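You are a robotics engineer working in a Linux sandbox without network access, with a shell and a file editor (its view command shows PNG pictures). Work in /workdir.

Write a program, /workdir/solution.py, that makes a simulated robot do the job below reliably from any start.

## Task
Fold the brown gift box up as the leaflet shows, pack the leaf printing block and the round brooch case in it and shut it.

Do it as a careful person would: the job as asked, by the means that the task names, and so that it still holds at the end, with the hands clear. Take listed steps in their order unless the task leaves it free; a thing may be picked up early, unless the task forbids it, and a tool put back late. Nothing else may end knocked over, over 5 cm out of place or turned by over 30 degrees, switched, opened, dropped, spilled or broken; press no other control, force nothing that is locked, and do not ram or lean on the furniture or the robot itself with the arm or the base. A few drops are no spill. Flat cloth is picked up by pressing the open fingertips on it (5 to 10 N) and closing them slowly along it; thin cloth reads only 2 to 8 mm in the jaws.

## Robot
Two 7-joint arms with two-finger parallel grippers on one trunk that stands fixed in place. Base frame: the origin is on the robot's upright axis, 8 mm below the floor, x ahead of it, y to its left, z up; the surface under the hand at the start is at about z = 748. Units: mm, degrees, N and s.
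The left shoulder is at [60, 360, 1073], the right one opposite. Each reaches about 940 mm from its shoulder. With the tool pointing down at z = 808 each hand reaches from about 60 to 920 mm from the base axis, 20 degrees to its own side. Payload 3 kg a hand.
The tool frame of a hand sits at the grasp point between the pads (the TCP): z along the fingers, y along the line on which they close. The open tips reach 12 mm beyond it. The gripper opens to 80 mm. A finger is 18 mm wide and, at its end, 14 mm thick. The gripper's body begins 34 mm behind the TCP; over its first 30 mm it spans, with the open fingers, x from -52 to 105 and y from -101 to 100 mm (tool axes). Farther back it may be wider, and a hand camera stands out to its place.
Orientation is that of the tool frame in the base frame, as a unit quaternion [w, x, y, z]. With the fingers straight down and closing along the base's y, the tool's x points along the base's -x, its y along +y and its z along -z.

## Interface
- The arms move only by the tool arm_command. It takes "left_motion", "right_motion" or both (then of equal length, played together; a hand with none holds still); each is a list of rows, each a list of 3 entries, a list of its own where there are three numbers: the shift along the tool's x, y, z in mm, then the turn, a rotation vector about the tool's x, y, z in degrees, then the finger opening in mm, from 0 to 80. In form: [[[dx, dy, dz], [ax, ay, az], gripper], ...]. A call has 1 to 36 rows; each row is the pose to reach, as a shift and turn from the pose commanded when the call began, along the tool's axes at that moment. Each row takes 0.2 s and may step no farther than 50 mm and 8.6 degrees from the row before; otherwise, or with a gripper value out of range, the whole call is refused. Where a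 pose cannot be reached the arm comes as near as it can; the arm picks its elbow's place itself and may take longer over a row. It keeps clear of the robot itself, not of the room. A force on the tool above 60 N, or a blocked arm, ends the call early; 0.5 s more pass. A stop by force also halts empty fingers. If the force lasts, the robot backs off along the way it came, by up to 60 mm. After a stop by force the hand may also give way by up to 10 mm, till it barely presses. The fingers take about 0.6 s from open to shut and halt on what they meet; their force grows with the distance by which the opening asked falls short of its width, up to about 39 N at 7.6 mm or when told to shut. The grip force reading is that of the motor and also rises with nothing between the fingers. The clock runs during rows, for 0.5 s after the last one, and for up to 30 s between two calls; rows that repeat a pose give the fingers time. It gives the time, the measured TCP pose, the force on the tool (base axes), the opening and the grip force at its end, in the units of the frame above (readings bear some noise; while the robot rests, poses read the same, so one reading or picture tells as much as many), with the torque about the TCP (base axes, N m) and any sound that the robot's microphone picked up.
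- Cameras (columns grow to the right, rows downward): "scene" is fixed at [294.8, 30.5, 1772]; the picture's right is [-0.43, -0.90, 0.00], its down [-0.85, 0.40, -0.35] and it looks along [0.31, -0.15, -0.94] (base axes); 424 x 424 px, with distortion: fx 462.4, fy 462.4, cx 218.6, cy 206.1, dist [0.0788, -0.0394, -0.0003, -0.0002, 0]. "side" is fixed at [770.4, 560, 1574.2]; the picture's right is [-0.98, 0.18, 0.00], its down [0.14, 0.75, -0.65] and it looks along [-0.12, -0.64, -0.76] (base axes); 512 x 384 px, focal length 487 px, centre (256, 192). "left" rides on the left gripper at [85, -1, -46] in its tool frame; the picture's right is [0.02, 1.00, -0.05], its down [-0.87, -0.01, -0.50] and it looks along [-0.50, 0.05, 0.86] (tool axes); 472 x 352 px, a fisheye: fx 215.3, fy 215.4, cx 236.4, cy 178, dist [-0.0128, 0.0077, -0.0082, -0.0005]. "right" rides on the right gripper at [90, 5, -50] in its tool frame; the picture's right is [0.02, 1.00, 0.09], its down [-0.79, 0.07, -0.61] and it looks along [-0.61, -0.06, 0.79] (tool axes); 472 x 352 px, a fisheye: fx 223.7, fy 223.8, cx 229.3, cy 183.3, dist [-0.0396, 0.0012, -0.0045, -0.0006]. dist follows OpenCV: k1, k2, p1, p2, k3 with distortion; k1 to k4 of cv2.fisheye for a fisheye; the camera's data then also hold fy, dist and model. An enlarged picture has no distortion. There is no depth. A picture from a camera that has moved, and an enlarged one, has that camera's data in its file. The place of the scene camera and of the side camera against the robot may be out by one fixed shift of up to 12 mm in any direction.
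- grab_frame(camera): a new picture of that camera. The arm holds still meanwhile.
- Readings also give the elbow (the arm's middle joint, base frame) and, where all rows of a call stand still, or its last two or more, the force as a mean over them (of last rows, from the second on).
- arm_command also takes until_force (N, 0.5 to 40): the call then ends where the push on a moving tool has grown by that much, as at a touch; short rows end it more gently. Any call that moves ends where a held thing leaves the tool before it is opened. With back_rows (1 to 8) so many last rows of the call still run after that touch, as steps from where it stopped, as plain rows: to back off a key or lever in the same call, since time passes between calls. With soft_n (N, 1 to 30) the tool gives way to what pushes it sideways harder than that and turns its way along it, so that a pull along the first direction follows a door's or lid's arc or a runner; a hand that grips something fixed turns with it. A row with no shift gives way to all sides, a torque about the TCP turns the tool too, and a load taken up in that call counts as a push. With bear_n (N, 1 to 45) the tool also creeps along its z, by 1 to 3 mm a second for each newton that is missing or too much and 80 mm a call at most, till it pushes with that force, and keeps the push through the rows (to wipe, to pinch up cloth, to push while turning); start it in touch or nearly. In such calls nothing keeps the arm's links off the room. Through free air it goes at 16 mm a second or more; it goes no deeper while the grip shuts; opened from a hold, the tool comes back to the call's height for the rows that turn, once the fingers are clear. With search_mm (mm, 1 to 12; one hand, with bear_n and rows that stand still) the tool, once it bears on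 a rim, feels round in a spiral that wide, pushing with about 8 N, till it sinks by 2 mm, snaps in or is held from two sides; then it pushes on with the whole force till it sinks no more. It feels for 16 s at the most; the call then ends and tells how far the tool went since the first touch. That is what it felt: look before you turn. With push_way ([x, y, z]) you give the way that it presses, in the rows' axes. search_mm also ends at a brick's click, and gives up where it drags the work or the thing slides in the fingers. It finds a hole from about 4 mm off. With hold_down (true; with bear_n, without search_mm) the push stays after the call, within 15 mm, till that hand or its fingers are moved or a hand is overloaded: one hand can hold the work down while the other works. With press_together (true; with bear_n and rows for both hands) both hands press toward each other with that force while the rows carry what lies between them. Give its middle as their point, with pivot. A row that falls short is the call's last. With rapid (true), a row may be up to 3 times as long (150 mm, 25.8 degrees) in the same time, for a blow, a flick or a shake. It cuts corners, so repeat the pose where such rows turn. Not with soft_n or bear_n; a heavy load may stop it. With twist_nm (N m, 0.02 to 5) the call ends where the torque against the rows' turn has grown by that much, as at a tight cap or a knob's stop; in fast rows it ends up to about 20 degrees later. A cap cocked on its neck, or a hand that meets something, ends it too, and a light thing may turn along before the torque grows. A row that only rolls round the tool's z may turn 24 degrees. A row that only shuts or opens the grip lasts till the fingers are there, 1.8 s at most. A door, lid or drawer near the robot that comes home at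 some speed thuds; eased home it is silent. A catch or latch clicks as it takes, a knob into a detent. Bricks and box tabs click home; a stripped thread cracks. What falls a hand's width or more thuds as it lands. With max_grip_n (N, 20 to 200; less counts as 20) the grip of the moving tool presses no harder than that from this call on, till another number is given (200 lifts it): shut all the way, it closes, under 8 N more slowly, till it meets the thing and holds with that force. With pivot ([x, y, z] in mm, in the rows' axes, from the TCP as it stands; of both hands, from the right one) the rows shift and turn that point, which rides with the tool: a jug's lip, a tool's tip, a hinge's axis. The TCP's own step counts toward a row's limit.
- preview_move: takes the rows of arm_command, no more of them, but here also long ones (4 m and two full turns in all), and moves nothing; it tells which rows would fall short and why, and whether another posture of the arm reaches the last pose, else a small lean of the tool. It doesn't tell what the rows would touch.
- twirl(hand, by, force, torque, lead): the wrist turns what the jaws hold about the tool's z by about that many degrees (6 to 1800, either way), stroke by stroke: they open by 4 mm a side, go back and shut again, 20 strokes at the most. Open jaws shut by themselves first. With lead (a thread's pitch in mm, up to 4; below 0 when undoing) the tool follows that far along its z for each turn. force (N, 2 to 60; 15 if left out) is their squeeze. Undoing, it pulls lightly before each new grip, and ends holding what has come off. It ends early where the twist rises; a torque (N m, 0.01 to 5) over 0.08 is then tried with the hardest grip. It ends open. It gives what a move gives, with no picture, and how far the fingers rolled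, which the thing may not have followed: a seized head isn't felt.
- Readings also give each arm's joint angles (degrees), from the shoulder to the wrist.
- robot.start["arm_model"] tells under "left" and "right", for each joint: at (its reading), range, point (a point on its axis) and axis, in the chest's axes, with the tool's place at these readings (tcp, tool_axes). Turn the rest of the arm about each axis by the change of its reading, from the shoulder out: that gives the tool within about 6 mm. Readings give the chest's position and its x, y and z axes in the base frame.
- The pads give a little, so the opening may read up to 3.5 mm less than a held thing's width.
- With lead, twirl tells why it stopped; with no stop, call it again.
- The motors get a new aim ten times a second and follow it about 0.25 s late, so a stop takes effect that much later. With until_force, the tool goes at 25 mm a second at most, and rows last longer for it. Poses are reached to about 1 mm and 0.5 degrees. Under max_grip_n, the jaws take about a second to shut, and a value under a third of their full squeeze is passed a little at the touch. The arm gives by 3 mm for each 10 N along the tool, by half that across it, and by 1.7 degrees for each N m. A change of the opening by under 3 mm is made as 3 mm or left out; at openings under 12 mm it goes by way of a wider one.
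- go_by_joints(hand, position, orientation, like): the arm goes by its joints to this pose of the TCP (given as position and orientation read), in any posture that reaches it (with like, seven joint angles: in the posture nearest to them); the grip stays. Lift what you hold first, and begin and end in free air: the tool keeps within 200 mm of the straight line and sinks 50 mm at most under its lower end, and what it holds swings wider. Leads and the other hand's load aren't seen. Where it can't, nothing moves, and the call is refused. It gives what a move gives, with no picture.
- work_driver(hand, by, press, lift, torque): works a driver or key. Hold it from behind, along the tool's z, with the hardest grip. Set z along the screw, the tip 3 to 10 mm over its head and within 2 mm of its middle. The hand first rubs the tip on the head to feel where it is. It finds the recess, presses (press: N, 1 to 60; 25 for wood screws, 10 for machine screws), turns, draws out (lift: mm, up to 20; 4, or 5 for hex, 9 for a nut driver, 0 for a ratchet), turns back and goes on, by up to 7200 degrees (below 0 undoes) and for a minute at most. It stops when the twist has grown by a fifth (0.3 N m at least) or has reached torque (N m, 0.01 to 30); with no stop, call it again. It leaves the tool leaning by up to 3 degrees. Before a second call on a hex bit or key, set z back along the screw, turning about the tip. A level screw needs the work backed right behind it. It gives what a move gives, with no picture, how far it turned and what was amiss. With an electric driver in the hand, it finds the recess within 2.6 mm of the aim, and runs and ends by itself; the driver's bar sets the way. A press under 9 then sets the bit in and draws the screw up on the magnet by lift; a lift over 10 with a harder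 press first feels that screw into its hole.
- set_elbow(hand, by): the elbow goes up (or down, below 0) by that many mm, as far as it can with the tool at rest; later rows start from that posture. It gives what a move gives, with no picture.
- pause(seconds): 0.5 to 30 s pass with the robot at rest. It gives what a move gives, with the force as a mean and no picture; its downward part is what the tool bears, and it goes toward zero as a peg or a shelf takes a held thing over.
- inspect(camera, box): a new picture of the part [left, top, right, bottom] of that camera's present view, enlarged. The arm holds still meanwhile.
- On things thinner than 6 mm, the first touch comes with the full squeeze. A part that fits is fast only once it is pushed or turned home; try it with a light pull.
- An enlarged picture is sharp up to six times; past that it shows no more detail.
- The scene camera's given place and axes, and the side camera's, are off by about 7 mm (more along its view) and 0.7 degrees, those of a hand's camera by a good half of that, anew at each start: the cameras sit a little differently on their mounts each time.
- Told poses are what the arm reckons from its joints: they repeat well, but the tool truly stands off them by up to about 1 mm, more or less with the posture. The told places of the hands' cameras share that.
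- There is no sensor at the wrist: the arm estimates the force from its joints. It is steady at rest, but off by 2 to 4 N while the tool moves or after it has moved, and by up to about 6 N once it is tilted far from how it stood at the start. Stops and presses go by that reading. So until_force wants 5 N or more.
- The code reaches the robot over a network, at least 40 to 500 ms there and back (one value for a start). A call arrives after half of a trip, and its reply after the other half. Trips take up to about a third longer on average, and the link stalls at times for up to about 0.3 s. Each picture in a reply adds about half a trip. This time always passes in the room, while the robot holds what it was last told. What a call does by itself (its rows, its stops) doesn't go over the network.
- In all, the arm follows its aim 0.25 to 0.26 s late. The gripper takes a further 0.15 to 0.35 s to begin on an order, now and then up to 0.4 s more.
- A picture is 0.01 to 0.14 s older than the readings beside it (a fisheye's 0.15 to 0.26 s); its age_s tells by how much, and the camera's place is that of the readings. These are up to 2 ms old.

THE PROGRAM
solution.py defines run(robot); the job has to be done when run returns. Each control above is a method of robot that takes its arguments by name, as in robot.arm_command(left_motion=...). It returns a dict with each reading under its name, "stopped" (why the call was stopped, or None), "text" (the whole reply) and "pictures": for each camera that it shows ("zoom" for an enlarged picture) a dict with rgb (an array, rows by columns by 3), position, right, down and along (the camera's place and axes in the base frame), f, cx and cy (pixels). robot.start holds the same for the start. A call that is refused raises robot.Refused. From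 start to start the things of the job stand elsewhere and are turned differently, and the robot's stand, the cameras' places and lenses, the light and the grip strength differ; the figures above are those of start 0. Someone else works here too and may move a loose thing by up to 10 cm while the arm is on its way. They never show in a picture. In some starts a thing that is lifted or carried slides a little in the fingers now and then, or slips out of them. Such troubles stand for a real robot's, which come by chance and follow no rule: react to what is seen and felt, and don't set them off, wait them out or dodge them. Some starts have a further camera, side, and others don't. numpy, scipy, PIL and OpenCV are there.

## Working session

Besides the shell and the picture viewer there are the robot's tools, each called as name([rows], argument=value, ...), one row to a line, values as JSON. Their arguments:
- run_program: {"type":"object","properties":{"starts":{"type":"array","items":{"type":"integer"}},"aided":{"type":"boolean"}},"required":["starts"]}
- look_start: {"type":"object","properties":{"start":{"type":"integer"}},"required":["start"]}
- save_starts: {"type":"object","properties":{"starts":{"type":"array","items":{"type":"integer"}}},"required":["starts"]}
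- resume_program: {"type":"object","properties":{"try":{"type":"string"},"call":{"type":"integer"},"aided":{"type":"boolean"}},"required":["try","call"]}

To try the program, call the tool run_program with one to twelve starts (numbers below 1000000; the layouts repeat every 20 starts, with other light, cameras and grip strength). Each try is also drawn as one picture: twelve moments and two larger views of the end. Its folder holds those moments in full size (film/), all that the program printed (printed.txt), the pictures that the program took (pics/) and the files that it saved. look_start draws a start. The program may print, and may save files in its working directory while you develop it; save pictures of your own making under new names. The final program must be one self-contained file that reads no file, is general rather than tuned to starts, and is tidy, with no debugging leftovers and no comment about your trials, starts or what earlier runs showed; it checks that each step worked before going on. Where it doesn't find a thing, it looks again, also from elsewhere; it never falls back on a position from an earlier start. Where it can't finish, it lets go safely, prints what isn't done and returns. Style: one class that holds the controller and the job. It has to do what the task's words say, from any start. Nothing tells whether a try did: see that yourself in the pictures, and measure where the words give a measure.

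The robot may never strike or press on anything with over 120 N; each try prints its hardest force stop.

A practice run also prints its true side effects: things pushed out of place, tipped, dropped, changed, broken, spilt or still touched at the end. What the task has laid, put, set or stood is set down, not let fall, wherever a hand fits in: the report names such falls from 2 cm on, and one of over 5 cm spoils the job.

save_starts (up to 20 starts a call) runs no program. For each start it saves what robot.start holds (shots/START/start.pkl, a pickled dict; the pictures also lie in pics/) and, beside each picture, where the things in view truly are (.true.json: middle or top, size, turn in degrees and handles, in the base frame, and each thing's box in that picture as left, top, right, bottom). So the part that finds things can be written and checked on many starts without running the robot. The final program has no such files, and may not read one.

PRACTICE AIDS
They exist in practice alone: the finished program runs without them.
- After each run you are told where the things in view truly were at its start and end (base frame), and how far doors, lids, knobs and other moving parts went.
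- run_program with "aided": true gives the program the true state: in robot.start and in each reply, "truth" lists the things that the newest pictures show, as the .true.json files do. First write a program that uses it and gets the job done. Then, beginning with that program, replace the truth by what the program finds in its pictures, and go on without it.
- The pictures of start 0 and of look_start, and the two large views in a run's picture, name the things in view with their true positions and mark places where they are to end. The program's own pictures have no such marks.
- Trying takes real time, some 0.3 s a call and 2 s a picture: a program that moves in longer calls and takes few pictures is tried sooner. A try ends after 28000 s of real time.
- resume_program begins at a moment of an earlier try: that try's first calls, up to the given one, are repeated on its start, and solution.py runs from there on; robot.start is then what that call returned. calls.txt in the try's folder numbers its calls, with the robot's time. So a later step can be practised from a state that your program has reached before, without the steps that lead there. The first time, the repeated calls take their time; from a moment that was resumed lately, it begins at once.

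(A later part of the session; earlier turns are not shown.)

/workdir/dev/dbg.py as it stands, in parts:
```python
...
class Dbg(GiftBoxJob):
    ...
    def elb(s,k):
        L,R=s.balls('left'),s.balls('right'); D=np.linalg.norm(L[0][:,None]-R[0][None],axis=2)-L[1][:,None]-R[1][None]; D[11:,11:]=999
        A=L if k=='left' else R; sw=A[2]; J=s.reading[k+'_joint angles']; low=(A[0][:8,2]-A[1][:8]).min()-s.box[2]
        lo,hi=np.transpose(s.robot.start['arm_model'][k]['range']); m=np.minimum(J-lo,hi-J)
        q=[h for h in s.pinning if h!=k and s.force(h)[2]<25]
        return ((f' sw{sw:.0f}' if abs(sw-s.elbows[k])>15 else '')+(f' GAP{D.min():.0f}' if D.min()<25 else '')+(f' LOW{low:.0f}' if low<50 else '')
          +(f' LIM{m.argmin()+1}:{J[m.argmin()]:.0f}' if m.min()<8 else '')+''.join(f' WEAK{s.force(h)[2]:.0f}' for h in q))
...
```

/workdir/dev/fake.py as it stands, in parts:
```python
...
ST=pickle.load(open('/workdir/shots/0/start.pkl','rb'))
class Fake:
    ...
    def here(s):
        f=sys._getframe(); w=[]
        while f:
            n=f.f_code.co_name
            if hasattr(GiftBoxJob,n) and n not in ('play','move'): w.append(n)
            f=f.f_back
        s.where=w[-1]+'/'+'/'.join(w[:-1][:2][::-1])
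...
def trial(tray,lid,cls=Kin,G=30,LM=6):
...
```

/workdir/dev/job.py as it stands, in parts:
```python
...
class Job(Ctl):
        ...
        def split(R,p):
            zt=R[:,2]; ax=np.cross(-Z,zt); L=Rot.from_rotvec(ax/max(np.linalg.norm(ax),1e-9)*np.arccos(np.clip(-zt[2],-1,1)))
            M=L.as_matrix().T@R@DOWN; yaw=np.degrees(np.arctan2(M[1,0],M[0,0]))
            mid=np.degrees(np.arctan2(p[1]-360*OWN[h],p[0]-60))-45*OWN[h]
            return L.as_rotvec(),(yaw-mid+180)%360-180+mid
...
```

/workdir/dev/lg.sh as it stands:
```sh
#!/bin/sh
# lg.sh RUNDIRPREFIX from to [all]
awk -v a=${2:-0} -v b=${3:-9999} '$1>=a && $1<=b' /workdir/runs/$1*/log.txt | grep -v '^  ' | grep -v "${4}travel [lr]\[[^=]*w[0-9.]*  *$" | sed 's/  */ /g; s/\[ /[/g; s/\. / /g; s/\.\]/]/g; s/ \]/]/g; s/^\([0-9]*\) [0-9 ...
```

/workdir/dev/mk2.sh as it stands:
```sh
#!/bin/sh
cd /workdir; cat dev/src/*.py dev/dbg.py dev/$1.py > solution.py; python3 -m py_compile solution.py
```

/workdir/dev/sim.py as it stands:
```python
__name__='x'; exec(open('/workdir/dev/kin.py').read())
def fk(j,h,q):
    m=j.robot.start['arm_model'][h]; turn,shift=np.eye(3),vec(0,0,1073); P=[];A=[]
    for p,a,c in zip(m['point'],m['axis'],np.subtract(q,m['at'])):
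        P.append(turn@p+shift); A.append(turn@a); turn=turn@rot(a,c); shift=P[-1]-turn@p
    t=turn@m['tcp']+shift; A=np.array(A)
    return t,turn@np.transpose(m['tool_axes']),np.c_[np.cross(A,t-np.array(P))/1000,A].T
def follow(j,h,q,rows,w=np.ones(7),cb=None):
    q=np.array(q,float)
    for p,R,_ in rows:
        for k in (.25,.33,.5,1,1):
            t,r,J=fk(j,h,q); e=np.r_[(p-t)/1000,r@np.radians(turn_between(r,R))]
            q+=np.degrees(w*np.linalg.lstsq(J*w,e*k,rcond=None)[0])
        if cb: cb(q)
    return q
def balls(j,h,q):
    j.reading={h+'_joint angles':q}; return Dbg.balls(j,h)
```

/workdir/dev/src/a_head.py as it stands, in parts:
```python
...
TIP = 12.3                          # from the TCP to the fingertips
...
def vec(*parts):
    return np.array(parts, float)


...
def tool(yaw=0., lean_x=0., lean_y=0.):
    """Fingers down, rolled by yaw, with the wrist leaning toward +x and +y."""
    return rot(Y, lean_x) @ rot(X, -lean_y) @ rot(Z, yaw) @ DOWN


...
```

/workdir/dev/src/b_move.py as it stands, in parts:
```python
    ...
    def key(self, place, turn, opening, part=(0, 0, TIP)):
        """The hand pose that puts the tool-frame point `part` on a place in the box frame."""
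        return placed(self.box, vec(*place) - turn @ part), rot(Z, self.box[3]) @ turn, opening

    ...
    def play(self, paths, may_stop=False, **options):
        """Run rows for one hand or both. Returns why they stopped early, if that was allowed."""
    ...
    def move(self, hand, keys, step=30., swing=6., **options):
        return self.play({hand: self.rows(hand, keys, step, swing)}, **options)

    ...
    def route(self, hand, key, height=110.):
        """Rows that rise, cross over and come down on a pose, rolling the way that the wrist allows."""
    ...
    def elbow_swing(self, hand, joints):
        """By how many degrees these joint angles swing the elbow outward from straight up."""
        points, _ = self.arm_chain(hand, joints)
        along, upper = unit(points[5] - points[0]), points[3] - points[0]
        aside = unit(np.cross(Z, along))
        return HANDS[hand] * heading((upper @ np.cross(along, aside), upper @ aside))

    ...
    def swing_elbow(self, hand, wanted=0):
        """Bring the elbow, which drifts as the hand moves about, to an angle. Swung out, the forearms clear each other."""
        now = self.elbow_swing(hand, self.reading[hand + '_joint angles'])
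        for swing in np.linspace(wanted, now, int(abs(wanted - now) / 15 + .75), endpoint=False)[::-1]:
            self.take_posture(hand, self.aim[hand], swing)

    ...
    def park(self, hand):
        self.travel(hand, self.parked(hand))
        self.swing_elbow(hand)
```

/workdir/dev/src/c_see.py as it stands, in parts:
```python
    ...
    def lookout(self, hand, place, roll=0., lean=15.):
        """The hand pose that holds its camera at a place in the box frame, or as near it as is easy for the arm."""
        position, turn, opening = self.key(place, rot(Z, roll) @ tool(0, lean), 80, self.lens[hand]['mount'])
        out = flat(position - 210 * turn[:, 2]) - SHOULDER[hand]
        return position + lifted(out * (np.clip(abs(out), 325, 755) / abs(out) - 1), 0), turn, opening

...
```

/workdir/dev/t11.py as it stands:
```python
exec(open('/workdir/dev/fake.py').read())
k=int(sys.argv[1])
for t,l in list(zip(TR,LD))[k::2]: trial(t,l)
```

run_program(starts=[24,35,38], aided=true)

```text
start 24: the program ran to its end; ended at 190 s after 111 calls; force stops 1, the hardest at 60 N; side effects: gift box is still touched; picture: runs/050_start24/film.png
truly, at the start (base frame, mm): brown gift box middle [436.0, -230.0, 736.0], turned -172.0 degrees; leaf printing block middle [464.0, 168.0, 755.0], turned -127.0 degrees; brown gift box inside top [436.0, -232.0, 737.0], turned -172.0 degrees; round brooch case middle [418.0, 233.0, 755.0], turned 129.0 degrees; gift box leaflet middle [773.0, -202.0, 867.0], turned -98.0 degrees; brown gift box left side middle [536.0, -216.0, 736.0], turned to -0.0 degrees (shut 90.0, open 0.0); brown gift box left back ear middle [551.0, -320.0, 736.0], turned to 0.0 degrees (shut 90.0, open 0.0); goods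 board middle [431.0, 209.0, 741.0], turned -151.0 degrees; brown gift box left front ear middle [520.0, -109.0, 736.0], turned to -0.0 degrees (shut 90.0, open 0.0); brown gift box back wall middle [451.0, -336.0, 736.0], turned to -0.0 degrees (shut 90.0, open 0.0); brown gift box left lid wing middle [556.0, -425.0, 736.0], turned to 0.0 degrees (shut 90.0, open 0.0); brown gift box front wall middle [420.0, -125.0, 736.0], turned to -0.0 degrees (shut 90.0, open 0.0); brown gift box wall top middle [416.0, -98.0, 736.0], turned to -0.0 degrees (shut 90.0, open 0.0); brown gift box lid middle [466.0, -435.0, 736.0], turned to 0.0 degrees (shut 90.0, open 0.0); brown gift box right side middle [336.0, -245.0, 736.0], turned to -0.0 degrees (shut 90.0, open 0.0); brown gift box inner wall middle [412.0, -70.0, 736.0], turned to 0.0 degrees (shut 90.0, open 0.0)
truly, at the end (base frame, mm): brown gift box middle [442.0, -230.0, 736.0], turned -170.0 degrees; leaf printing block middle [464.0, 168.0, 755.0], turned -127.0 degrees; brown gift box inside top [443.0, -232.0, 738.0], turned -170.0 degrees; round brooch case middle [418.0, 233.0, 755.0], turned 129.0 degrees; brown gift box right side middle [343.0, -248.0, 736.0], turned to 0.0 degrees (shut 90.0, open 0.0); brown gift box front wall middle [423.0, -126.0, 736.0], turned to 0.0 degrees (shut 90.0, open 0.0); brown gift box wall top middle [418.0, -98.0, 736.0], turned to -0.0 degrees (shut 90.0, open 0.0); brown gift box right back ear middle [362.0, -352.0, 736.0], turned to 0.4 degrees (shut 90.0, open 0.0); brown gift box inner wall middle [413.0, -71.0, 736.0], turned to -0.0 degrees (shut 90.0, open 0.0); brown gift box right front ear middle [324.0, -143.0, 736.0], turned to 0.3 degrees (shut 90.0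, open 0.0); brown gift box left front ear middle [522.0, -106.0, 739.0], turned to 0.0 degrees (shut 90.0, open 0.0); brown gift box left side middle [542.0, -212.0, 739.0], turned to 5.9 degrees (shut 90.0, open 0.0); brown gift box back wall middle [462.0, -335.0, 736.0], turned to -0.0 degrees (shut 90.0, open 0.0); brown gift box left back ear middle [561.0, -316.0, 739.0], turned to 0.0 degrees (shut 90.0, open 0.0); brown gift box right lid wing middle [391.0, -454.0, 736.0], turned to 0.0 degrees (shut 90.0, open 0.0); brown gift box lid middle [480.0, -434.0, 736.0], turned to -0.0 degrees (shut 90.0, open 0.0)
truly, parts that move: brown gift box left side turns from 90 (shut) to 0 (open) degrees: -0 at the start, -0 to 23 on the way, 5.9 at the end; brown gift box left back ear turns from 90 (shut) to 0 (open) degrees: 0 at the start, 0 to 0 on the way, 0 at the end; brown gift box left front ear turns from 90 (shut) to 0 (open) degrees: -0 at the start, -0 to -0 on the way, 0 at the end; brown gift box back wall turns from 90 (shut) to 0 (open) degrees: -0 at the start, -0 to -0 on the way, -0 at the end; brown gift box left lid wing turns from 90 (shut) to 0 (open) degrees: 0 at the start, 0 to 0 on the way, 0 at the end; brown gift box front wall turns from 90 (shut) to 0 (open) degrees: -0 at the start, -0 to -0 on the way, 0 at the end; brown gift box wall top turns from 90 (shut) to 0 (open) degrees: -0 at the start, -0 to -0 on the way, -0 at the end; brown gift box lid turns from 90 (shut) to 0 (open) degrees: 0 at the start, 0 to 0 on the way, -0 at the end
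EXC 111 RuntimeError('stopped in row 10 (right hand): the force on the tool passed its limit at 60 N (the readings are from after the stop); the commanded pose is now the measured one')

start 35: the program ran to its end; ended at 238 s after 118 calls; force stops 1, the hardest at 60 N; side effects: gift box is still touched; picture: runs/050_start35/film.png
truly, at the start (base frame, mm): brown gift box middle [494.0, 13.0, 746.0], turned -134.0 degrees; leaf printing block middle [563.0, 298.0, 766.0], turned 80.0 degrees; brown gift box inside top [495.0, 12.0, 748.0], turned -134.0 degrees; round brooch case middle [595.0, 192.0, 765.0], turned -64.0 degrees; brown gift box back wall middle [570.0, -62.0, 746.0], turned to -0.0 degrees (shut 90.0, open 0.0); brown gift box right back ear middle [499.0, -133.0, 746.0], turned to 0.0 degrees (shut 90.0, open 0.0); brown gift box lid middle [642.0, -132.0, 746.0], turned to 0.0 degrees (shut 90.0, open 0.0); brown gift box right lid wing middle [580.0, -199.0, 746.0], turned to 0.0 degrees (shut 90.0, open 0.0); brown gift box right side middle [423.0, -59.0, 746.0], turned to -0.0 degrees (shut 90.0, open 0.0); brown gift box left back ear middle [640.0, 11.0, 746.0], turned to 0.0 degrees (shut 90.0, open 0.0); brown gift box left lid wing middle [708.0, -70.0, 746.0], turned to 0.0 degrees (shut 90.0, open 0.0); brown gift box left side middle [565.0, 85.0, 746.0], turned to -0.0 degrees (shut 90.0, open 0.0); goods board middle [572.0, 255.0, 751.0], turned 30.0 degrees; brown gift box lid flap middle [711.0, -200.0, 746.0], turned to 0.0 degrees (shut 90.0, open 0.0); brown gift box front wall middle [418.0, 87.0, 746.0], turned to -0.0 degrees (shut 90.0, open 0.0); brown gift box right front ear middle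 [346.0, 16.0, 746.0], turned to -0.0 degrees (shut 90.0, open 0.0)
truly, at the end (base frame, mm): brown gift box middle [471.0, -168.0, 746.0], turned -176.0 degrees; leaf printing block middle [563.0, 298.0, 766.0], turned 80.0 degrees; brown gift box inside top [471.0, -170.0, 748.0], turned -176.0 degrees; round brooch case middle [595.0, 192.0, 765.0], turned -64.0 degrees; brown gift box right side middle [370.0, -176.0, 746.0], turned to 0.0 degrees (shut 90.0, open 0.0); brown gift box front wall middle [463.0, -62.0, 746.0], turned to 0.0 degrees (shut 90.0, open 0.0); brown gift box wall top middle [461.0, -34.0, 746.0], turned to -0.0 degrees (shut 90.0, open 0.0); brown gift box right back ear middle [379.0, -281.0, 746.0], turned to 0.0 degrees (shut 90.0, open 0.0); brown gift box inner wall middle [459.0, -7.0, 746.0], turned to -0.0 degrees (shut 90.0, open 0.0); brown gift box left front ear middle [564.0, -53.0, 748.0], turned to 1.2 degrees (shut 90.0, open 0.0); brown gift box right front ear middle [362.0, -69.0, 746.0], turned to 0.0 degrees (shut 90.0, open 0.0); brown gift box left side middle [572.0, -160.0, 748.0], turned to 3.2 degrees (shut 90.0, open 0.0); brown gift box back wall middle [479.0, -274.0, 746.0], turned to -0.0 degrees (shut 90.0, open 0.0); brown gift box left back ear middle [580.0, -266.0, 748.0], turned to 1.2 degrees (shut 90.0, open 0.0); brown gift box right lid wing middle [397.0, -385.0, 746.0], turned to 0.0 degrees (shut 90.0, open 0.0); brown gift box lid middle [487.0, -375.0, 746.0], turned to -0.0 degrees (shut 90.0, open 0.0)
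truly, parts that move: brown gift box back wall turns from 90 (shut) to 0 (open) degrees: -0 at the start, -0 to -0 on the way, -0 at the end; brown gift box right back ear turns from 90 (shut) to 0 (open) degrees: 0 at the start, 0 to 0 on the way, 0 at the end; brown gift box lid turns from 90 (shut) to 0 (open) degrees: 0 at the start, 0 to 0 on the way, -0 at the end; brown gift box right lid wing turns from 90 (shut) to 0 (open) degrees: 0 at the start, 0 to 0 on the way, 0 at the end; brown gift box right side turns from 90 (shut) to 0 (open) degrees: -0 at the start, -0 to -0 on the way, 0 at the end; brown gift box left back ear turns from 90 (shut) to 0 (open) degrees: 0 at the start, 0 to 1.3 on the way, 1.2 at the end; brown gift box left lid wing turns from 90 (shut) to 0 (open) degrees: 0 at the start, 0 to 0 on the way, 0 at the end; brown gift box left side turns from 90 (shut) to 0 (open) degrees: -0 at the start, -0 to 17.8 on the way, 3.2 at the end
EXC 118 RuntimeError('stopped in row 8 (right hand): the force on the tool passed its limit at 60 N (the readings are from after the stop); the commanded pose is now the measured one')

start 38: the program ran to its end; ended at 256 s after 133 calls; force stops 0; side effects: gift box is still touched; picture: runs/050_start38/film.png
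truly, at the start (base frame, mm): brown gift box middle [593.0, -155.0, 733.0], turned -178.0 degrees; leaf printing block middle [713.0, 195.0, 751.0], turned 73.0 degrees; brown gift box inside top [593.0, -157.0, 734.0], turned -178.0 degrees; round brooch case middle [773.0, 166.0, 752.0], turned -158.0 degrees; brown gift box right back ear middle [495.0, -264.0, 733.0], turned to 0.0 degrees (shut 90.0, open 0.0); brown gift box right side middle [491.0, -158.0, 733.0], turned to -0.0 degrees (shut 90.0, open 0.0); brown gift box back wall middle [596.0, -262.0, 733.0], turned to -0.0 degrees (shut 90.0, open 0.0); brown gift box right lid wing middle [508.0, -368.0, 733.0], turned to 0.0 degrees (shut 90.0, open 0.0); brown gift box lid middle [599.0, -363.0, 733.0], turned to 0.0 degrees (shut 90.0, open 0.0); brown gift box right front ear middle [489.0, -51.0, 733.0], turned to -0.0 degrees (shut 90.0, open 0.0); brown gift box left back ear middle [697.0, -258.0, 733.0], turned to 0.0 degrees (shut 90.0, open 0.0); brown gift box front wall middle [590.0, -49.0, 733.0], turned to -0.0 degrees (shut 90.0, open 0.0); brown gift box left side middle [694.0, -153.0, 733.0], turned to -0.0 degrees (shut 90.0, open 0.0); brown gift box left lid wing middle [689.0, -363.0, 733.0], turned to 0.0 degrees (shut 90.0, open 0.0); brown gift box lid flap middle [601.0, -459.0, 733.0], turned to 0.0 degrees (shut 90.0, open 0.0); brown gift box wall top middle [589.0, -21.0, 733.0], turned to -0.0 degrees (shut 90.0, open 0.0)
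truly, at the end (base frame, mm): brown gift box middle [603.0, -155.0, 733.0], turned -176.0 degrees; leaf printing block middle [713.0, 195.0, 751.0], turned 73.0 degrees; brown gift box inside top [603.0, -156.0, 734.0], turned -176.0 degrees; round brooch case middle [773.0, 166.0, 752.0], turned -158.0 degrees; brown gift box right side middle [502.0, -161.0, 733.0], turned to 0.0 degrees (shut 90.0, open 0.0); brown gift box front wall middle [596.0, -48.0, 733.0], turned to 0.0 degrees (shut 90.0, open 0.0); brown gift box wall top middle [595.0, -21.0, 733.0], turned to -0.0 degrees (shut 90.0, open 0.0); brown gift box inner wall middle [593.0, 7.0, 733.0], turned to -0.0 degrees (shut 90.0, open 0.0); brown gift box right back ear middle [509.0, -266.0, 733.0], turned to 0.1 degrees (shut 90.0, open 0.0); brown gift box right front ear middle [495.0, -54.0, 733.0], turned to 0.1 degrees (shut 90.0, open 0.0); brown gift box left front ear middle [697.0, -41.0, 736.0], turned to 0.0 degrees (shut 90.0, open 0.0); brown gift box left side middle [704.0, -148.0, 736.0], turned to 7.0 degrees (shut 90.0, open 0.0); brown gift box back wall middle [610.0, -261.0, 733.0], turned to 0.0 degrees (shut 90.0, open 0.0); brown gift box left back ear middle [710.0, -254.0, 736.0], turned to 0.0 degrees (shut 90.0, open 0.0); brown gift box right lid wing middle [525.0, -370.0, 733.0], turned to 0.0 degrees (shut 90.0, open 0.0); brown gift box lid middle [616.0, -361.0, 733.0], turned to -0.0 degrees (shut 90.0, open 0.0)
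truly, parts that move: brown gift box right back ear turns from 90 (shut) to 0 (open) degrees: 0 at the start, 0 to 0.1 on the way, 0.1 at the end; brown gift box right side turns from 90 (shut) to 0 (open) degrees: -0 at the start, -0 to 14 on the way, 0 at the end; brown gift box back wall turns from 90 (shut) to 0 (open) degrees: -0 at the start, -0 to -0 on the way, 0 at the end; brown gift box right lid wing turns from 90 (shut) to 0 (open) degrees: 0 at the start, 0 to 0 on the way, 0 at the end; brown gift box lid turns from 90 (shut) to 0 (open) degrees: 0 at the start, 0 to 0 on the way, -0 at the end; brown gift box right front ear turns from 90 (shut) to 0 (open) degrees: -0 at the start, -0 to 0.1 on the way, 0.1 at the end; brown gift box left back ear turns from 90 (shut) to 0 (open) degrees: 0 at the start, 0 to 0 on the way, 0 at the end; brown gift box front wall turns from 90 (shut) to 0 (open) degrees: -0 at the start, -0 to -0 on the way, 0 at the end
```

```bash
cd /workdir; for d in runs/050*; do echo $d; cat $d/res.txt | sed 's/\. / /g; s/\.\]/]/g; s/  */ /g'; done
```

```text
runs/050_start24
 1 p5 s-2 t2.5 d4 a0=0: in2.4 z0.9 y0.7 F[7 2] -> A0 in7.6 z14.7 y1.3 F[1 0]
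 1 p7 s-2 t2.5 d4 a0=-0: in2.2 z1.0 y0.8 F[11 -0] -> A18 in5.3 z15.6 y1.5 F[11 -2]
 1 p9 s-2 t2.5 d4 a0=2: in2.7 z1.4 y0.9 F[13 2] -> A19 in5.4 z14.4 y1.9 F[12 -1]
 1 p11 s-2 t2.5 d4 a0=3: in4.0 z1.4 y2.1 F[16 1] -> A20 in6.6 z14.8 y2.1 F[15 -0]
 1 p13 s-2 t2.5 d4 a0=4: in5.3 z1.8 y3.2 F[17 3] -> A20 in7.8 z14.7 y3.4 F[16 2]
 1 p7 s-4 t2.5 d4 a0=4: in1.5 z0.7 y-0.1 F[12 4] -> A22 in4.7 z14.5 y-0.0 F[10 -0]
 1 p7 s-4 t3.3 d4 a0=5: in1.4 z0.8 y-0.3 F[11 5] -> A23 in4.8 z14.8 y0.0 F[ 8 -1]
 1 p7 s-2 t2.5 d1.5 a0=5: in1.7 z1.3 y-0.3 F[13 2] -> A20 in4.2 z15.0 y0.1 F[10 0]
 1 p7 s-2 t2.5 d9 a0=5: in1.8 z1.5 y-0.5 F[14 1] -> A20 in4.1 z15.4 y0.1 F[12 1]
 1 p9 s-3.5 t3 d4 a0=5: in1.7 z0.7 y-0.5 F[13 4] -> A23 in5.4 z14.9 y0.3 F[10 -1]
-1 p5 s-2 t2.5 d4 a0=0: in1.7 z0.7 y1.9 F[-9 16] -> A1 in6.9 z14.0 y3.6 F[-1 -1]
-1 p7 s-2 t2.5 d4 a0=-0: in0.6 z0.8 y0.3 F[-17 16] -> A-0 in8.7 z12.3 y3.5 F[-0 -0]
-1 p9 s-2 t2.5 d4 a0=-0: in3.2 z0.8 y2.7 F[-17 17] -> A11 in5.3 z10.2 y3.9 F[-14 -1]
-1 p11 s-2 t2.5 d4 a0=0: in2.0 z0.7 y1.5 F[-24 17] -> A11 in5.8 z10.0 y4.3 F[-17 -1]
-1 p13 s-2 t2.5 d4 a0=0: in2.9 z0.9 y2.2 F[-28 20] -> A11 in7.0 z9.6 y5.4 F[-20 0]
-1 p7 s-4 t2.5 d4 a0=0: in-0.3 z0.8 y-0.5 F[-22 24] -> A13 in2.3 z11.6 y0.9 F[-16 -0]
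runs/050_start35
 1 p5 s-2 t2.5 d4 a0=0: in1.8 z1.2 y1.0 F[8 2] -> A0 in7.3 z14.6 y1.6 F[ 1 -3]
 1 p7 s-2 t2.5 d4 a0=-0: in3.1 z1.3 y2.1 F[10 3] -> A15 in5.2 z14.5 y2.5 F[ 9 -2]
 1 p9 s-2 t2.5 d4 a0=-0: in3.9 z1.1 y3.1 F[11 3] -> A15 in6.1 z13.7 y3.2 F[10 -2]
 1 p11 s-2 t2.5 d4 a0=0: in5.4 z1.3 y4.0 F[13 1] -> A15 in7.3 z13.4 y4.7 F[13 -4]
 1 p13 s-2 t2.5 d4 a0=0: in6.6 z1.8 y5.5 F[15 -0] -> A16 in8.5 z13.9 y5.7 F[13 -2]
 1 p7 s-4 t2.5 d4 a0=1: in1.9 z0.9 y1.2 F[10 8] -> A16 in5.4 z13.9 y2.6 F[ 9 -4]
 1 p7 s-4 t3.3 d4 a0=1: in1.8 z1.1 y0.9 F[9 4] -> A16 in5.4 z14.1 y2.7 F[ 7 -4]
 1 p7 s-2 t2.5 d1.5 a0=2: in2.3 z1.2 y1.6 F[10 2] -> A17 in5.5 z14.0 y2.2 F[ 7 -4]
 1 p7 s-2 t2.5 d9 a0=2: in2.3 z1.1 y1.1 F[9 4] -> A18 in5.5 z13.9 y2.5 F[ 9 -2]
 1 p9 s-3.5 t3 d4 a0=3: in2.8 z0.8 y1.7 F[12 4] -> A18 in6.4 z13.9 y3.4 F[ 7 -4]
runs/050_start38
 1 p5 s-2 t2.5 d4 a0=0: in1.3 z0.7 y0.3 F[9 1] -> A16 in3.5 z14.5 y0.6 F[10 -2]
 1 p7 s-2 t2.5 d4 a0=1: in1.6 z1.0 y0.8 F[15 0] -> A18 in4.2 z15.2 y1.1 F[13 -2]
 1 p9 s-2 t2.5 d4 a0=2: in2.5 z2.2 y1.3 F[16 -0] -> A20 in4.9 z14.8 y1.4 F[15 -0]
 1 p11 s-2 t2.5 d4 a0=3: in2.9 z3.1 y1.4 F[21 -0] -> A22 in5.7 z16.1 y1.4 F[16 -0]
 1 p13 s-2 t2.5 d4 a0=5: in3.8 z3.7 y2.1 F[22 3] -> A25 in7.4 z16.2 y2.2 F[17 2]
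 1 p7 s-4 t2.5 d4 a0=6: in0.6 z0.8 y-0.1 F[13 2] -> A24 in4.2 z15.9 y-0.1 F[11 -1]
 1 p7 s-4 t3.3 d4 a0=6: in0.9 z0.6 y-0.2 F[13 4] -> A23 in4.6 z14.9 y-0.2 F[10 0]
 1 p7 s-2 t2.5 d1.5 a0=6: in1.4 z2.1 y-0.0 F[14 1] -> A24 in5.0 z15.3 y-0.0 F[12 1]
 1 p7 s-2 t2.5 d9 a0=6: in1.4 z2.1 y0.0 F[14 1] -> A24 in5.1 z15.3 y0.0 F[ 9 -1]
 1 p9 s-3.5 t3 d4 a0=7: in1.8 z1.9 y0.6 F[16 1] -> A25 in5.6 z15.7 y0.6 F[12 1]
-1 p5 s-2 t2.5 d4 a0=0: in2.7 z0.6 y1.5 F[-8 7] -> A0 in6.9 z13.8 y2.5 F[-0 -1]
-1 p7 s-2 t2.5 d4 a0=-0: in2.7 z0.4 y1.4 F[-12 7] -> A13 in5.5 z11.4 y3.2 F[-8 -3]
-1 p9 s-2 t2.5 d4 a0=-0: in2.5 z0.5 y1.3 F[-19 11] -> A12 in5.6 z10.5 y3.1 F[-13 -2]
-1 p11 s-2 t2.5 d4 a0=-0: in3.6 z0.6 y2.1 F[-22 11] -> A11 in5.4 z9.8 y3.2 F[-17 -1]
-1 p13 s-2 t2.5 d4 a0=0: in4.7 z0.4 y3.2 F[-20 9] -> A11 in6.1 z10.1 y3.5 F[-18 -0]
-1 p7 s-4 t2.5 d4 a0=0: in1.0 z0.5 y-0.6 F[-16 14] -> A13 in2.1 z11.7 y-0.5 F[-15 -2]
-1 p7 s-4 t3.3 d4 a0=0: in1.4 z0.3 y0.0 F[-15 12] -> A13 in2.8 z11.8 y0.2 F[-13 -1]
-1 p7 s-2 t2.5 d1.5 a0=0: in1.4 z0.6 y-0.2 F[-16 7] -> A14 in2.9 z12.4 y-0.2 F[-15 -1]
-1 p7 s-2 t2.5 d9 a0=-0: in1.2 z0.4 y0.0 F[-13 6] -> A14 in2.7 z11.9 y0.0 F[-13 -2]
-1 p9 s-3.5 t3 d4 a0=0: in1.2 z0.5 y-0.2 F[-19 11] -> A13 in3.4 z11.5 y1.1 F[-15 -2]
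```

```bash
cd /workdir && C=220 dev/lg.sh 050_start24 106 111; C=220 dev/lg.sh 050_start35 112 118; tail -2 runs/050_start35/calls.txt | cut -c1-900
```

```text
106 r[-86.4 -2.3 5.2] F[-22 0 24] w79.9 
107 r[-83.9 -3.1 16.3] F[-16 -3 -0] w80.1 Rs=13 err[-0.8 -0.3 -0.3 -0.1]
108 r[-92.6 -1.7 23.3] F[0 0 0] w79.9 Rs=0
109 r[-73.1 -2 8.7] F[-3 0 6] w79.9 
110 r[-93.3 -1.3 11.5] F[0 0 -1] w79.9 
111 r[-89.7 -3 5.7] F[0 -1 0] w79.9 WEAK1 row 10 (right hand): the force on the tool passed its limit at 60 N (the readings are from after the stop); the commanded pose is now the m err[1.2 0.5 -0.3 -0.1]
111 Traceback (most recent call last):
112 r[94 -1.2 11.9] F[3 0 -1] w80.1 Ls=3
113 r[83.4 -2.6 5.5] F[12 1 4] w80.1 
114 r[79.8 -3.2 19] F[7 -1 -4] w80.1 Ls=18 err[3.2 0.1 -1 0.7]
115 r[92.8 -1.8 23.8] F[0 -1 -3] w80.1 Ls=4 err[0.8 -0.2 -1 0.1]
116 r[72.4 -1.2 9.4] F[-2 1 3] w79.5 Ls=-0
117 travel r[-92.7 -1.4 11.1] F[2 -2 2] w80.1 Ls=3 err[-0.3 -0.2 -1 -0.1]
118 r[-89 -2.7 5.8] F[0 0 0] w80.1 WEAK3 row 8 (right hand): the force on the tool passed its limit at 60 N (the readings are from after the stop); the commanded pose is now the me 
118 Traceback (most recent call last):
117 235.8 s arm_command
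118 238.0 s arm_command
```

```bash
cd /workdir; awk '$1>=256 && $1<=278' runs/049_start24/log.txt | cut -c1-130 | sed 's/  */ /g'; cat dev/fake.py dev/fk.sh
```

```text
256 647s raise_back/grip r[ 1.1 -292.5 23.5] F[-1. 5. 9.] w68.0 fl=31 err[-4.7 0.7 -1.1 0.4]
257 652s raise_back/locate/travel r[ 0.6 -284.6 226.9] F[ 1. -1. 1.] w79.9 
259 653s FIT raise_back/locate [454. -78. -1.] 1.00 28 err[ 2.4 -0.7 -1.1 -0.7]
259 653s STEP fold_wings() 
260 657s fold_wings/lift_panels/lift_edge/travel r[ 80.6 -211.3 9.6] F[-0. -0. 1.] w79.9 
261 659s fold_wings/lift_panels/lift_edge r[ 72.3 -212.6 5.7] F[9. 0. 3.] w79.9 
261 659s LAG 3.8 
262 663s fold_wings/lift_panels/lift_edge r[ 49.3 -211.7 35.2] F[-0. -1. -0.] w79.9 err[ 1.7 0.6 -1.1 0.1]
263 665s fold_wings/lift_panels/lift_edge r[ 75.8 -211.6 42.5] F[-0. -1. 0.] w79.9 
264 668s fold_wings/lift_panels/locate/travel r[ -0.1 -305.1 226.7] F[ 0. -0. 0.] w79.9 
266 669s FIT fold_wings/lift_panels/locate [455. -79. -2.] 1.00 0 1 err[ 2.5 -0.7 -1.1 -0.6]
267 675s fold_wings/lift_panels/lift_edge/travel r[ -80.2 -211.5 9.7] F[-1. -0. 0.] w79.9 sw-5 GAP0 
268 677s fold_wings/lift_panels/lift_edge r[ -71.7 -211.9 5.3] F[-9. -1. 6.] w79.9 sw-5 GAP-4 
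268 677s LAG 3.2 
269 681s fold_wings/lift_panels/lift_edge r[ -48.6 -212. 33.7] F[-1. 0. 1.] w79.9 sw-4 GAP-4 err[ 2.3 -0.6 -1.1 -1.8]
270 683s fold_wings/lift_panels/lift_edge r[ -75.1 -212. 42.3] F[-1. -1. 2.] w79.9 sw-3 GAP6 
271 686s fold_wings/lift_panels/locate/travel r[ -0.1 -305.2 226.8] F[1. 0. 1.] w79.9 sw4 
276 692s FIT fold_wings/lift_panels/locate [455. -79. -1.] 1.00 0 1 err[ 2.7 -0.6 -1.1 -0.6]
277 695s fold_wings/lift_panels/lift_edge/travel r[ 80.7 -211.3 9.6] F[-1. -1. 1.] w79.9 
278 697s fold_wings/lift_panels/lift_edge r[ 72.5 -212.1 5.6] F[ 8. -2. 7.] w79.9 
278 697s LAG 3.9 
exec(open('/workdir/dev/sim.py').read())
import collections,math
def rot(axis,angle=1.):
    x,y,z=(float(a)*angle*math.pi/180 for a in axis); t=math.sqrt(x*x+y*y+z*z)
    if t<1e-12: return np.eye(3)
    x/=t;y/=t;z/=t;c=math.cos(t);s=math.sin(t);C=1-c
    return np.array([[c+x*x*C,x*y*C-z*s,x*z*C+y*s],[x*y*C+z*s,c+y*y*C,y*z*C-x*s],[x*z*C-y*s,y*z*C+x*s,c+z*z*C]])
ST=pickle.load(open('/workdir/shots/0/start.pkl','rb'))
class Fake:
    Refused=KeyError
    def __init__(s):
        s.start=ST; s.q={h:vec(*ST[h+'_joint angles']) for h in HANDS}; s.cmd={}; s.stat=collections.OrderedDict(); s.w=dict.fromkeys(HANDS,80)
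    def note(s,hs,dev=0):
        j=s.j; keep=j.reading; L,R=(balls(j,h,s.q[h]) for h in HANDS); j.reading=keep; g=gap(L,R,True)
        st=s.stat.setdefault(s.where,[(999,),(999,),0]); st[0]=min(st[0],g); st[2]=max(st[2],round(dev))
        for h in hs:
            lo,hi=np.transpose(ST['arm_model'][h]['range']); m=np.minimum(s.q[h]-lo,hi-s.q[h]); st[1]=min(st[1],(round(m.min()),h[0]+str(m.argmin()+1)))
    def here(s):
        f=sys._getframe(); w=[]
        while f:
            n=f.f_code.co_name
            if hasattr(GiftBoxJob,n) and n not in ('play','move'): w.append(n)
            f=f.f_back
        s.where=w[-1]+'/'+'/'.join(w[:-1][:2][::-1])
    def reply(s):
        r=dict(ST,text='',stopped=None)
        for h in HANDS:
            p,R=s.cmd.get(h) or fk(s.j,h,s.q[h])[:2]; r[h+'_position']=p; r[h+'_orientation']=np.roll(Rotation.from_matrix(R).as_quat(),1); r[h+'_joint angles']=s.q[h].copy(); r[h+'_wrist_force']=[0,0,35]; r[h+'_width']=50
        return r
    def pause(s,seconds): return s.reply()
    def arm_command(s,**k):
        s.here(); M={h:k[h+'_motion'] for h in HANDS if h+'_motion' in k}; base={h:s.j.aim[h] for h in M}
        for i in range(len(next(iter(M.values())))):
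            for h in M:
                p,R,_=base[h]; d,a,_=M[h][i]; s.cmd[h]=(p+R@d,R@rot(a)); s.q[h]=follow(s.j,h,s.q[h],[(*s.cmd[h],0)])
            s.note(M)
        return s.reply()
    def go_by_joints(s,hand,position,orientation,like):
        s.here(); R=Rotation.from_quat(np.roll(orientation,-1)).as_matrix(); a=s.q[hand]; p0=fk(s.j,hand,a)[0]; b=follow(s.j,hand,like,[(vec(*position),R,0)]); s.cmd[hand]=(vec(*position),R)
        for t in np.linspace(0,1,7)[1:]: s.q[hand]=a+(b-a)*t; s.note([hand],np.linalg.norm(fk(s.j,hand,s.q[hand])[0]-p0-t*(position-p0)))
        return s.reply()
class Kin(GiftBoxJob):
    def photograph(s,h): return None
    def fit(s,*a,**k): return {'all':1}
    def guess_folds(s,*a): pass
    def lag(s,*a): return 4
def trial(tray,lid,cls=Kin,G=30,LM=6):
    r=Fake(); j=r.j=cls(r); j.clicks=2; j.choose_spot=lambda st:vec(*lid[:2],740,lid[2])
    steps=[]
    if tray: j.box=vec(*tray[:2],740,tray[2]); steps+='calibrate_cameras() fold_sides() fold_ears("right") fold_ears("left") fold_front() lock_front()'.split()
    else: j.box=vec(*lid[:2],740,lid[2]); j.park('right'); j.travel('left',j.key((0,78,25),tool(),30)); j.swing_elbow('left'); r.stat.clear()
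    if lid: steps+='carry_tray() raise_back() fold_wings() fold_flap() stand_lid() locate("left",110,(),330) shut_lid()'.split()
    for st in steps: eval('j.'+st)
    print(tray,lid,'mingap',min(v[0][0] for v in r.stat.values()))
    out=[f"{k}"+(f" G{v[0][0]}{v[0][1]}" if v[0][0]<G else '')+(f" {v[1][1]}:{v[1][0]}" if v[1][0]<LM-12*('r4' in v[1]) else '')+(f" dev{v[2]}" if v[2]>45 else '') for k,v in r.stat.items() if v[0][0]<G or v[1][0]<LM-12*('r4' in v[1]) or v[2]>45]
    if out: print('    ',' | '.join(out).replace(', ',',')[:600])
TR=[(365,-385,11),(470,-300,-5),(360,-330,15),(418,-275,3),(437,-232,8),(620,-190,15),(500,-100,0),(540,-200,-8)]
LD=[(400,-200,10),(380,-60,8),(380,-130,15),(420,-100,4),(430,20,0),(610,-50,10),(495,-28,0),(576,-27,4)]
cd /workdir; python3 dev/t11.py 0 > /tmp/a & python3 dev/t11.py 1 > /tmp/b; wait; cat /tmp/a /tmp/b
```

```bash
cd /workdir && awk '$1>=292 && $1<=330' runs/049_start26/log.txt | grep 'travel' | cut -c1-130 | sed 's/  */ /g'; echo; awk '$1>=335 && $1<=350' runs/049_start24/log.txt | grep 'travel' | cut -c1-130 | sed 's/  */ /g'; cat dev/sim.py dev/t11.py
cat > /tmp/t.py <<'E'
exec(open('/workdir/dev/fake.py').read())
class K(Kin):
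    def travel(s,h,*a):
        super().travel(h,*a); s.robot.here(); q=s.robot.q[h]
        if h=='right' and 'wings' in s.robot.where: print(s.robot.where,q.round(),round(s.elbow_swing(h,q)))
print(ST['arm_model']['right']['range'])
trial(None,(455,-79,-1),K)
E
python3 /tmp/t.py
```

```text
293 699s fold_wings/lift_panels/lift_edge/travel r[ 80.8 -211.6 10. ] F[-1. 1. -1.] w79.9 
297 710s fold_wings/lift_panels/locate/travel r[ 5.5 -303. 228.4] F[-2. 0. -1.] w79.9 
300 714s fold_wings/lift_panels/lift_edge/travel r[ -80. -212. 10.] F[-1. 2. 0.] w79.9 
304 725s fold_wings/lift_panels/locate/travel r[ 5.5 -302.3 228.4] F[-1. 1. 0.] w79.9 
307 728s fold_wings/hold/travel l[ -3.1 -150.5 8.3] F[-0. 1. -0.] w69.7 sw33 bw=3 tilt0
308 729s fold_wings/hold/travel l[ -3.2 -135.4 77.3] F[ 2. 1. -2.] w69.7 sw32 
309 731s fold_wings/hold/travel l[ -0.4 -120.1 115.2] F[-0. 1. -0.] w41.6 sw31 
310 733s fold_wings/hold/travel l[ -0.1 -153.9 9.4] F[ 1. 0. -0.] w41.6 sw34 
314 739s fold_wings/locate/travel r[ 5.6 -302.6 228.9] F[-2. 1. 0.] w79.9 
317 743s fold_wings/set_walls/fold_wall/overfold/travel r[ 82.7 -231.4 9.3] F[-3. 1. 1.] w76.0 
321 767s fold_wings/set_walls/locate/travel r[ 5.1 -302.7 228.7] F[-2. 2. -2.] w79.9 
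324 772s fold_wings/set_walls/fold_wall/overfold/travel r[ -82.9 -231.6 9.7] F[-2. 0. -1.] w76.0 
328 796s fold_wings/set_walls/locate/travel r[ 5.1 -302.7 228.8] F[-2. 0. 2.] w79.9 

335 816s fold_wings/locate/travel r[ 0.3 -304.8 226.3] F[ 1. -1. 1.] w79.9 
338 821s fold_wings/set_walls/fold_wall/overfold/travel r[ 83.3 -231.4 9.3] F[-0. -1. 1.] w76.0 
342 845s fold_wings/set_walls/locate/travel r[ 0.2 -304.8 227.1] F[ 1. -0. 1.] w79.9 
346 852s fold_wings/set_walls/fold_wall/overfold/travel r[ -81.9 -231.2 10. ] F[-1. -2. 2.] w76.0 sw-4 GAP-4 
350 879s fold_wings/set_walls/locate/travel r[ -0.1 -305. 226.9] F[ 0. -0. 1.] w79.9 sw-27 
__name__='x'; exec(open('/workdir/dev/kin.py').read())
def fk(j,h,q):
    m=j.robot.start['arm_model'][h]; turn,shift=np.eye(3),vec(0,0,1073); P=[];A=[]
    for p,a,c in zip(m['point'],m['axis'],np.subtract(q,m['at'])):
        P.append(turn@p+shift); A.append(turn@a); turn=turn@rot(a,c); shift=P[-1]-turn@p
    t=turn@m['tcp']+shift; A=np.array(A)
    return t,turn@np.transpose(m['tool_axes']),np.c_[np.cross(A,t-np.array(P))/1000,A].T
def follow(j,h,q,rows,w=np.ones(7),cb=None):
    q=np.array(q,float)
    for p,R,_ in rows:
        for k in (.25,.33,.5,1,1):
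            t,r,J=fk(j,h,q); e=np.r_[(p-t)/1000,r@np.radians(turn_between(r,R))]
            q+=np.degrees(w*np.linalg.lstsq(J*w,e*k,rcond=None)[0])
        if cb: cb(q)
    return q
def balls(j,h,q):
    j.reading={h+'_joint angles':q}; return Dbg.balls(j,h)
exec(open('/workdir/dev/fake.py').read())
k=int(sys.argv[1])
for t,l in list(zip(TR,LD))[k::2]: trial(t,l)
[[-164.0, 164.0], [-99.0, 99.0], [-164.0, 164.0], [6.0, 174.0], [-164.0, 164.0], [-33.0, 179.0], [-209.0, 119.0]]
fold_wings/lift_edge/travel [ 109.  -65. -119.  133.  -65.   37.  -51.] 56
fold_wings/locate/travel [ 66. -52. -71. 149. -50.  64. -56.] 52
fold_wings/lift_edge/travel [  92.  -57. -125.  158.  -96.   26.  -34.] 53
fold_wings/locate/travel [ 66. -52. -71. 150. -50.  64. -56.] 52
fold_wings/locate/travel [ 66. -52. -71. 150. -50.  64. -56.] 52
fold_wings/overfold/travel [ 109.  -62. -120.  133.  -69.   36.  -49.] 53
fold_wings/locate/travel [ 65. -51. -70. 150. -49.  63. -57.] 51
fold_wings/overfold/travel [  92.  -52. -123.  159.  -90.   27.  -36.] 48
fold_wings/locate/travel [ 66. -52. -71. 150. -49.  63. -57.] 51
None (455, -79, -1) mingap 41
```

```bash
cd /workdir && cat > dev/m9.py <<'E'
def main(j):
    out=open('res.txt','w')
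    def show(tag):
        r=j.reading; ex=' | '.join(l for l in r['text'].split('\n') if not l.startswith(('left_','right_','chest','time_s','hardest press','stops so far','left joints','right joints')) and 'as much as was asked' not in l)
        print(tag,f"{r['time_s']:.1f}",np.round(r['right_joint angles']).astype(int),round(j.elbow_swing('right',r['right_joint angles'])),j.elb('right').split('GAP')[-1] if 'GAP' in j.elb('right') else '',ex[:120],file=out,flush=True)
    def pad(x,z,lean=-22,y=-220): return j.key((x,y,z),tool(90,-2.5,lean),80,(9,40,TIP))
    first=True
    for spot in ((455,-79,-1),(352,-207,3),(380,-60,8)):
        j.box=vec(*spot[:2],741,spot[2]); j.park('right')
        j.travel('left',j.key((0,-120,115),tool(-90,0,8),70)); j.swing_elbow('left',34 if first else 50)
        j.travel('left',j.key((0,-145,3),tool(-90,0,12),70,(9,0,TIP)))
        print(spot,np.round(j.reading['left_joint angles']),round(j.elbow_swing('left',j.reading['left_joint angles'])),file=out)
        for sw in (52,36,22):
            j.travel('right',j.lookout('right',(0,-400,280),90,-5)); j.swing_elbow('right',sw)
            if first:
                rows=j.route('right',pad(-120,4))
                for k in range(0,len(rows),2): j.play({'right':rows[k:k+2]}); show(f' row{k} z{j.spot("right")[2]:.0f}')
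                first=False
            else: j.travel('right',pad(-120,4)); show(f' sw{sw} down')
            j.move('right',[pad(-90,30,-18,-240),pad(-45,12,-18,-240)],8); show('      over')
E
dev/mk2.sh m9
```

```text
(no output)
```

run_program(starts=[38])

```text
start 38: the program ran to its end; ended at 183 s after 75 calls; force stops 0; side effects: none; picture: runs/051_start38/film.png
truly, at the start (base frame, mm): brown gift box middle [593.0, -155.0, 733.0], turned -178.0 degrees; leaf printing block middle [713.0, 195.0, 751.0], turned 73.0 degrees; brown gift box inside top [593.0, -157.0, 734.0], turned -178.0 degrees; round brooch case middle [773.0, 166.0, 752.0], turned -158.0 degrees; brown gift box right back ear middle [495.0, -264.0, 733.0], turned to 0.0 degrees (shut 90.0, open 0.0); brown gift box right side middle [491.0, -158.0, 733.0], turned to -0.0 degrees (shut 90.0, open 0.0); brown gift box back wall middle [596.0, -262.0, 733.0], turned to -0.0 degrees (shut 90.0, open 0.0); brown gift box right lid wing middle [508.0, -368.0, 733.0], turned to 0.0 degrees (shut 90.0, open 0.0); brown gift box lid middle [599.0, -363.0, 733.0], turned to 0.0 degrees (shut 90.0, open 0.0); brown gift box right front ear middle [489.0, -51.0, 733.0], turned to -0.0 degrees (shut 90.0, open 0.0); brown gift box left back ear middle [697.0, -258.0, 733.0], turned to 0.0 degrees (shut 90.0, open 0.0); brown gift box front wall middle [590.0, -49.0, 733.0], turned to -0.0 degrees (shut 90.0, open 0.0); brown gift box left side middle [694.0, -153.0, 733.0], turned to -0.0 degrees (shut 90.0, open 0.0); brown gift box left lid wing middle [689.0, -363.0, 733.0], turned to 0.0 degrees (shut 90.0, open 0.0); brown gift box lid flap middle [601.0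, -459.0, 733.0], turned to 0.0 degrees (shut 90.0, open 0.0); brown gift box wall top middle [589.0, -21.0, 733.0], turned to -0.0 degrees (shut 90.0, open 0.0)
truly, at the end (base frame, mm): brown gift box middle [593.0, -155.0, 733.0], turned -178.0 degrees; leaf printing block middle [713.0, 195.0, 751.0], turned 73.0 degrees; brown gift box inside top [593.0, -157.0, 734.0], turned -178.0 degrees; round brooch case middle [773.0, 166.0, 752.0], turned -158.0 degrees; brown gift box right side middle [491.0, -158.0, 733.0], turned to -0.0 degrees (shut 90.0, open 0.0); brown gift box right back ear middle [495.0, -264.0, 733.0], turned to 0.0 degrees (shut 90.0, open 0.0); brown gift box right front ear middle [489.0, -51.0, 733.0], turned to -0.0 degrees (shut 90.0, open 0.0); brown gift box right lid wing middle [508.0, -368.0, 733.0], turned to 0.0 degrees (shut 90.0, open 0.0); brown gift box back wall middle [596.0, -262.0, 733.0], turned to -0.0 degrees (shut 90.0, open 0.0); brown gift box front wall middle [590.0, -49.0, 733.0], turned to -0.0 degrees (shut 90.0, open 0.0); brown gift box lid middle [599.0, -363.0, 733.0], turned to 0.0 degrees (shut 90.0, open 0.0); brown gift box wall top middle [589.0, -21.0, 733.0], turned to -0.0 degrees (shut 90.0, open 0.0); brown gift box inner wall middle [588.0, 6.0, 733.0], turned to 0.0 degrees (shut 90.0, open 0.0); brown gift box left side middle [694.0, -153.0, 733.0], turned to -0.0 degrees (shut 90.0, open 0.0); brown gift box left back ear middle [697.0, -258.0, 733.0], turned to 0.0 degrees (shut 90.0, open 0.0); brown gift box lid flap middle [601.0, -459.0, 733.0], turned to 0.0 degrees (shut 90.0, open 0.0)
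truly, parts that move: brown gift box right back ear turns from 90 (shut) to 0 (open) degrees: 0 at the start, 0 to 0 on the way, 0 at the end; brown gift box right side turns from 90 (shut) to 0 (open) degrees: -0 at the start, -0 to -0 on the way, -0 at the end; brown gift box back wall turns from 90 (shut) to 0 (open) degrees: -0 at the start, -0 to -0 on the way, -0 at the end; brown gift box right lid wing turns from 90 (shut) to 0 (open) degrees: 0 at the start, 0 to 0 on the way, 0 at the end; brown gift box lid turns from 90 (shut) to 0 (open) degrees: 0 at the start, 0 to 0 on the way, 0 at the end; brown gift box right front ear turns from 90 (shut) to 0 (open) degrees: -0 at the start, -0 to -0 on the way, -0 at the end; brown gift box left back ear turns from 90 (shut) to 0 (open) degrees: 0 at the start, 0 to 0 on the way, 0 at the end; brown gift box front wall turns from 90 (shut) to 0 (open) degrees: -0 at the start, -0 to -0 on the way, -0 at the end
EXC 75 OutOfReach('right hand out of reach, approached as far as the arm can: row 1 (row 1: the arm would meet the other arm; short by 15.0 mm')
```

```bash
cd /workdir; cat runs/051*/res.txt | sed 's/  */ /g'
```

```text
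(455, -79, -1) [ 22. 61. 38. 91. -45. 34. -12.] 34
 row0 z187 27.9 [ 66 -51 -78 153 -50 54 -59] 50 
 row2 z126 29.3 [ 68 -51 -91 160 -57 41 -60] 51 
 row4 z99 31.2 [ 65 -33 -90 172 -40 19 -73] 34 
 row6 z41 32.7 [ 105 -26 -122 170 -28 1 -80] 24 
 row8 z15 34.0 [ 123 -29 -137 168 -26 -6 -81] 22 
 row10 z9 35.2 [ 126 -30 -139 167 -25 -7 -82] 22 
 over 38.9 [ 127 -30 -138 156 -25 3 -79] 21 
 sw36 down 46.8 [ 126 -30 -140 167 -27 -7 -80] 22 
 over 50.3 [ 126 -30 -137 156 -27 4 -77] 21 
 sw22 down 58.4 [ 123 -30 -129 168 7 -8 -106] 26 
 over 61.9 [ 133 -27 -137 157 5 3 -102] 19 
(352, -207, 3) [ 36. 76. 48. 69. -58. 47. 3.] 47
 sw52 down 91.3 [ -66 14 45 170 61 13 -176] 11 5 LIM4:170 
 over 95.2 [ -47 14 30 162 49 14 -159] 8 -2 
 sw36 down 110.6 [ -66 14 45 170 61 13 -176] 11 6 LIM4:170 
 over 114.5 [ -47 14 30 162 49 14 -159] 8 -2 
 sw22 down 128.1 [ -65 14 45 170 61 12 -175] 11 2 LIM4:170 
 over 132.0 [ -45 14 29 162 50 15 -160] 7 -0 
(380, -60, 8) [ 10. 66. 52. 101. -72. 40. 15.] 48
 sw52 down 160.6 [ -2 14 17 162 93 18 -176] 4 6 
 over 166.2 [ 78 34 -61 153 91 46 -162] -30 2 
 sw36 down 180.7 [ 137 -24 -124 163 86 2 -175] 21 5 
```

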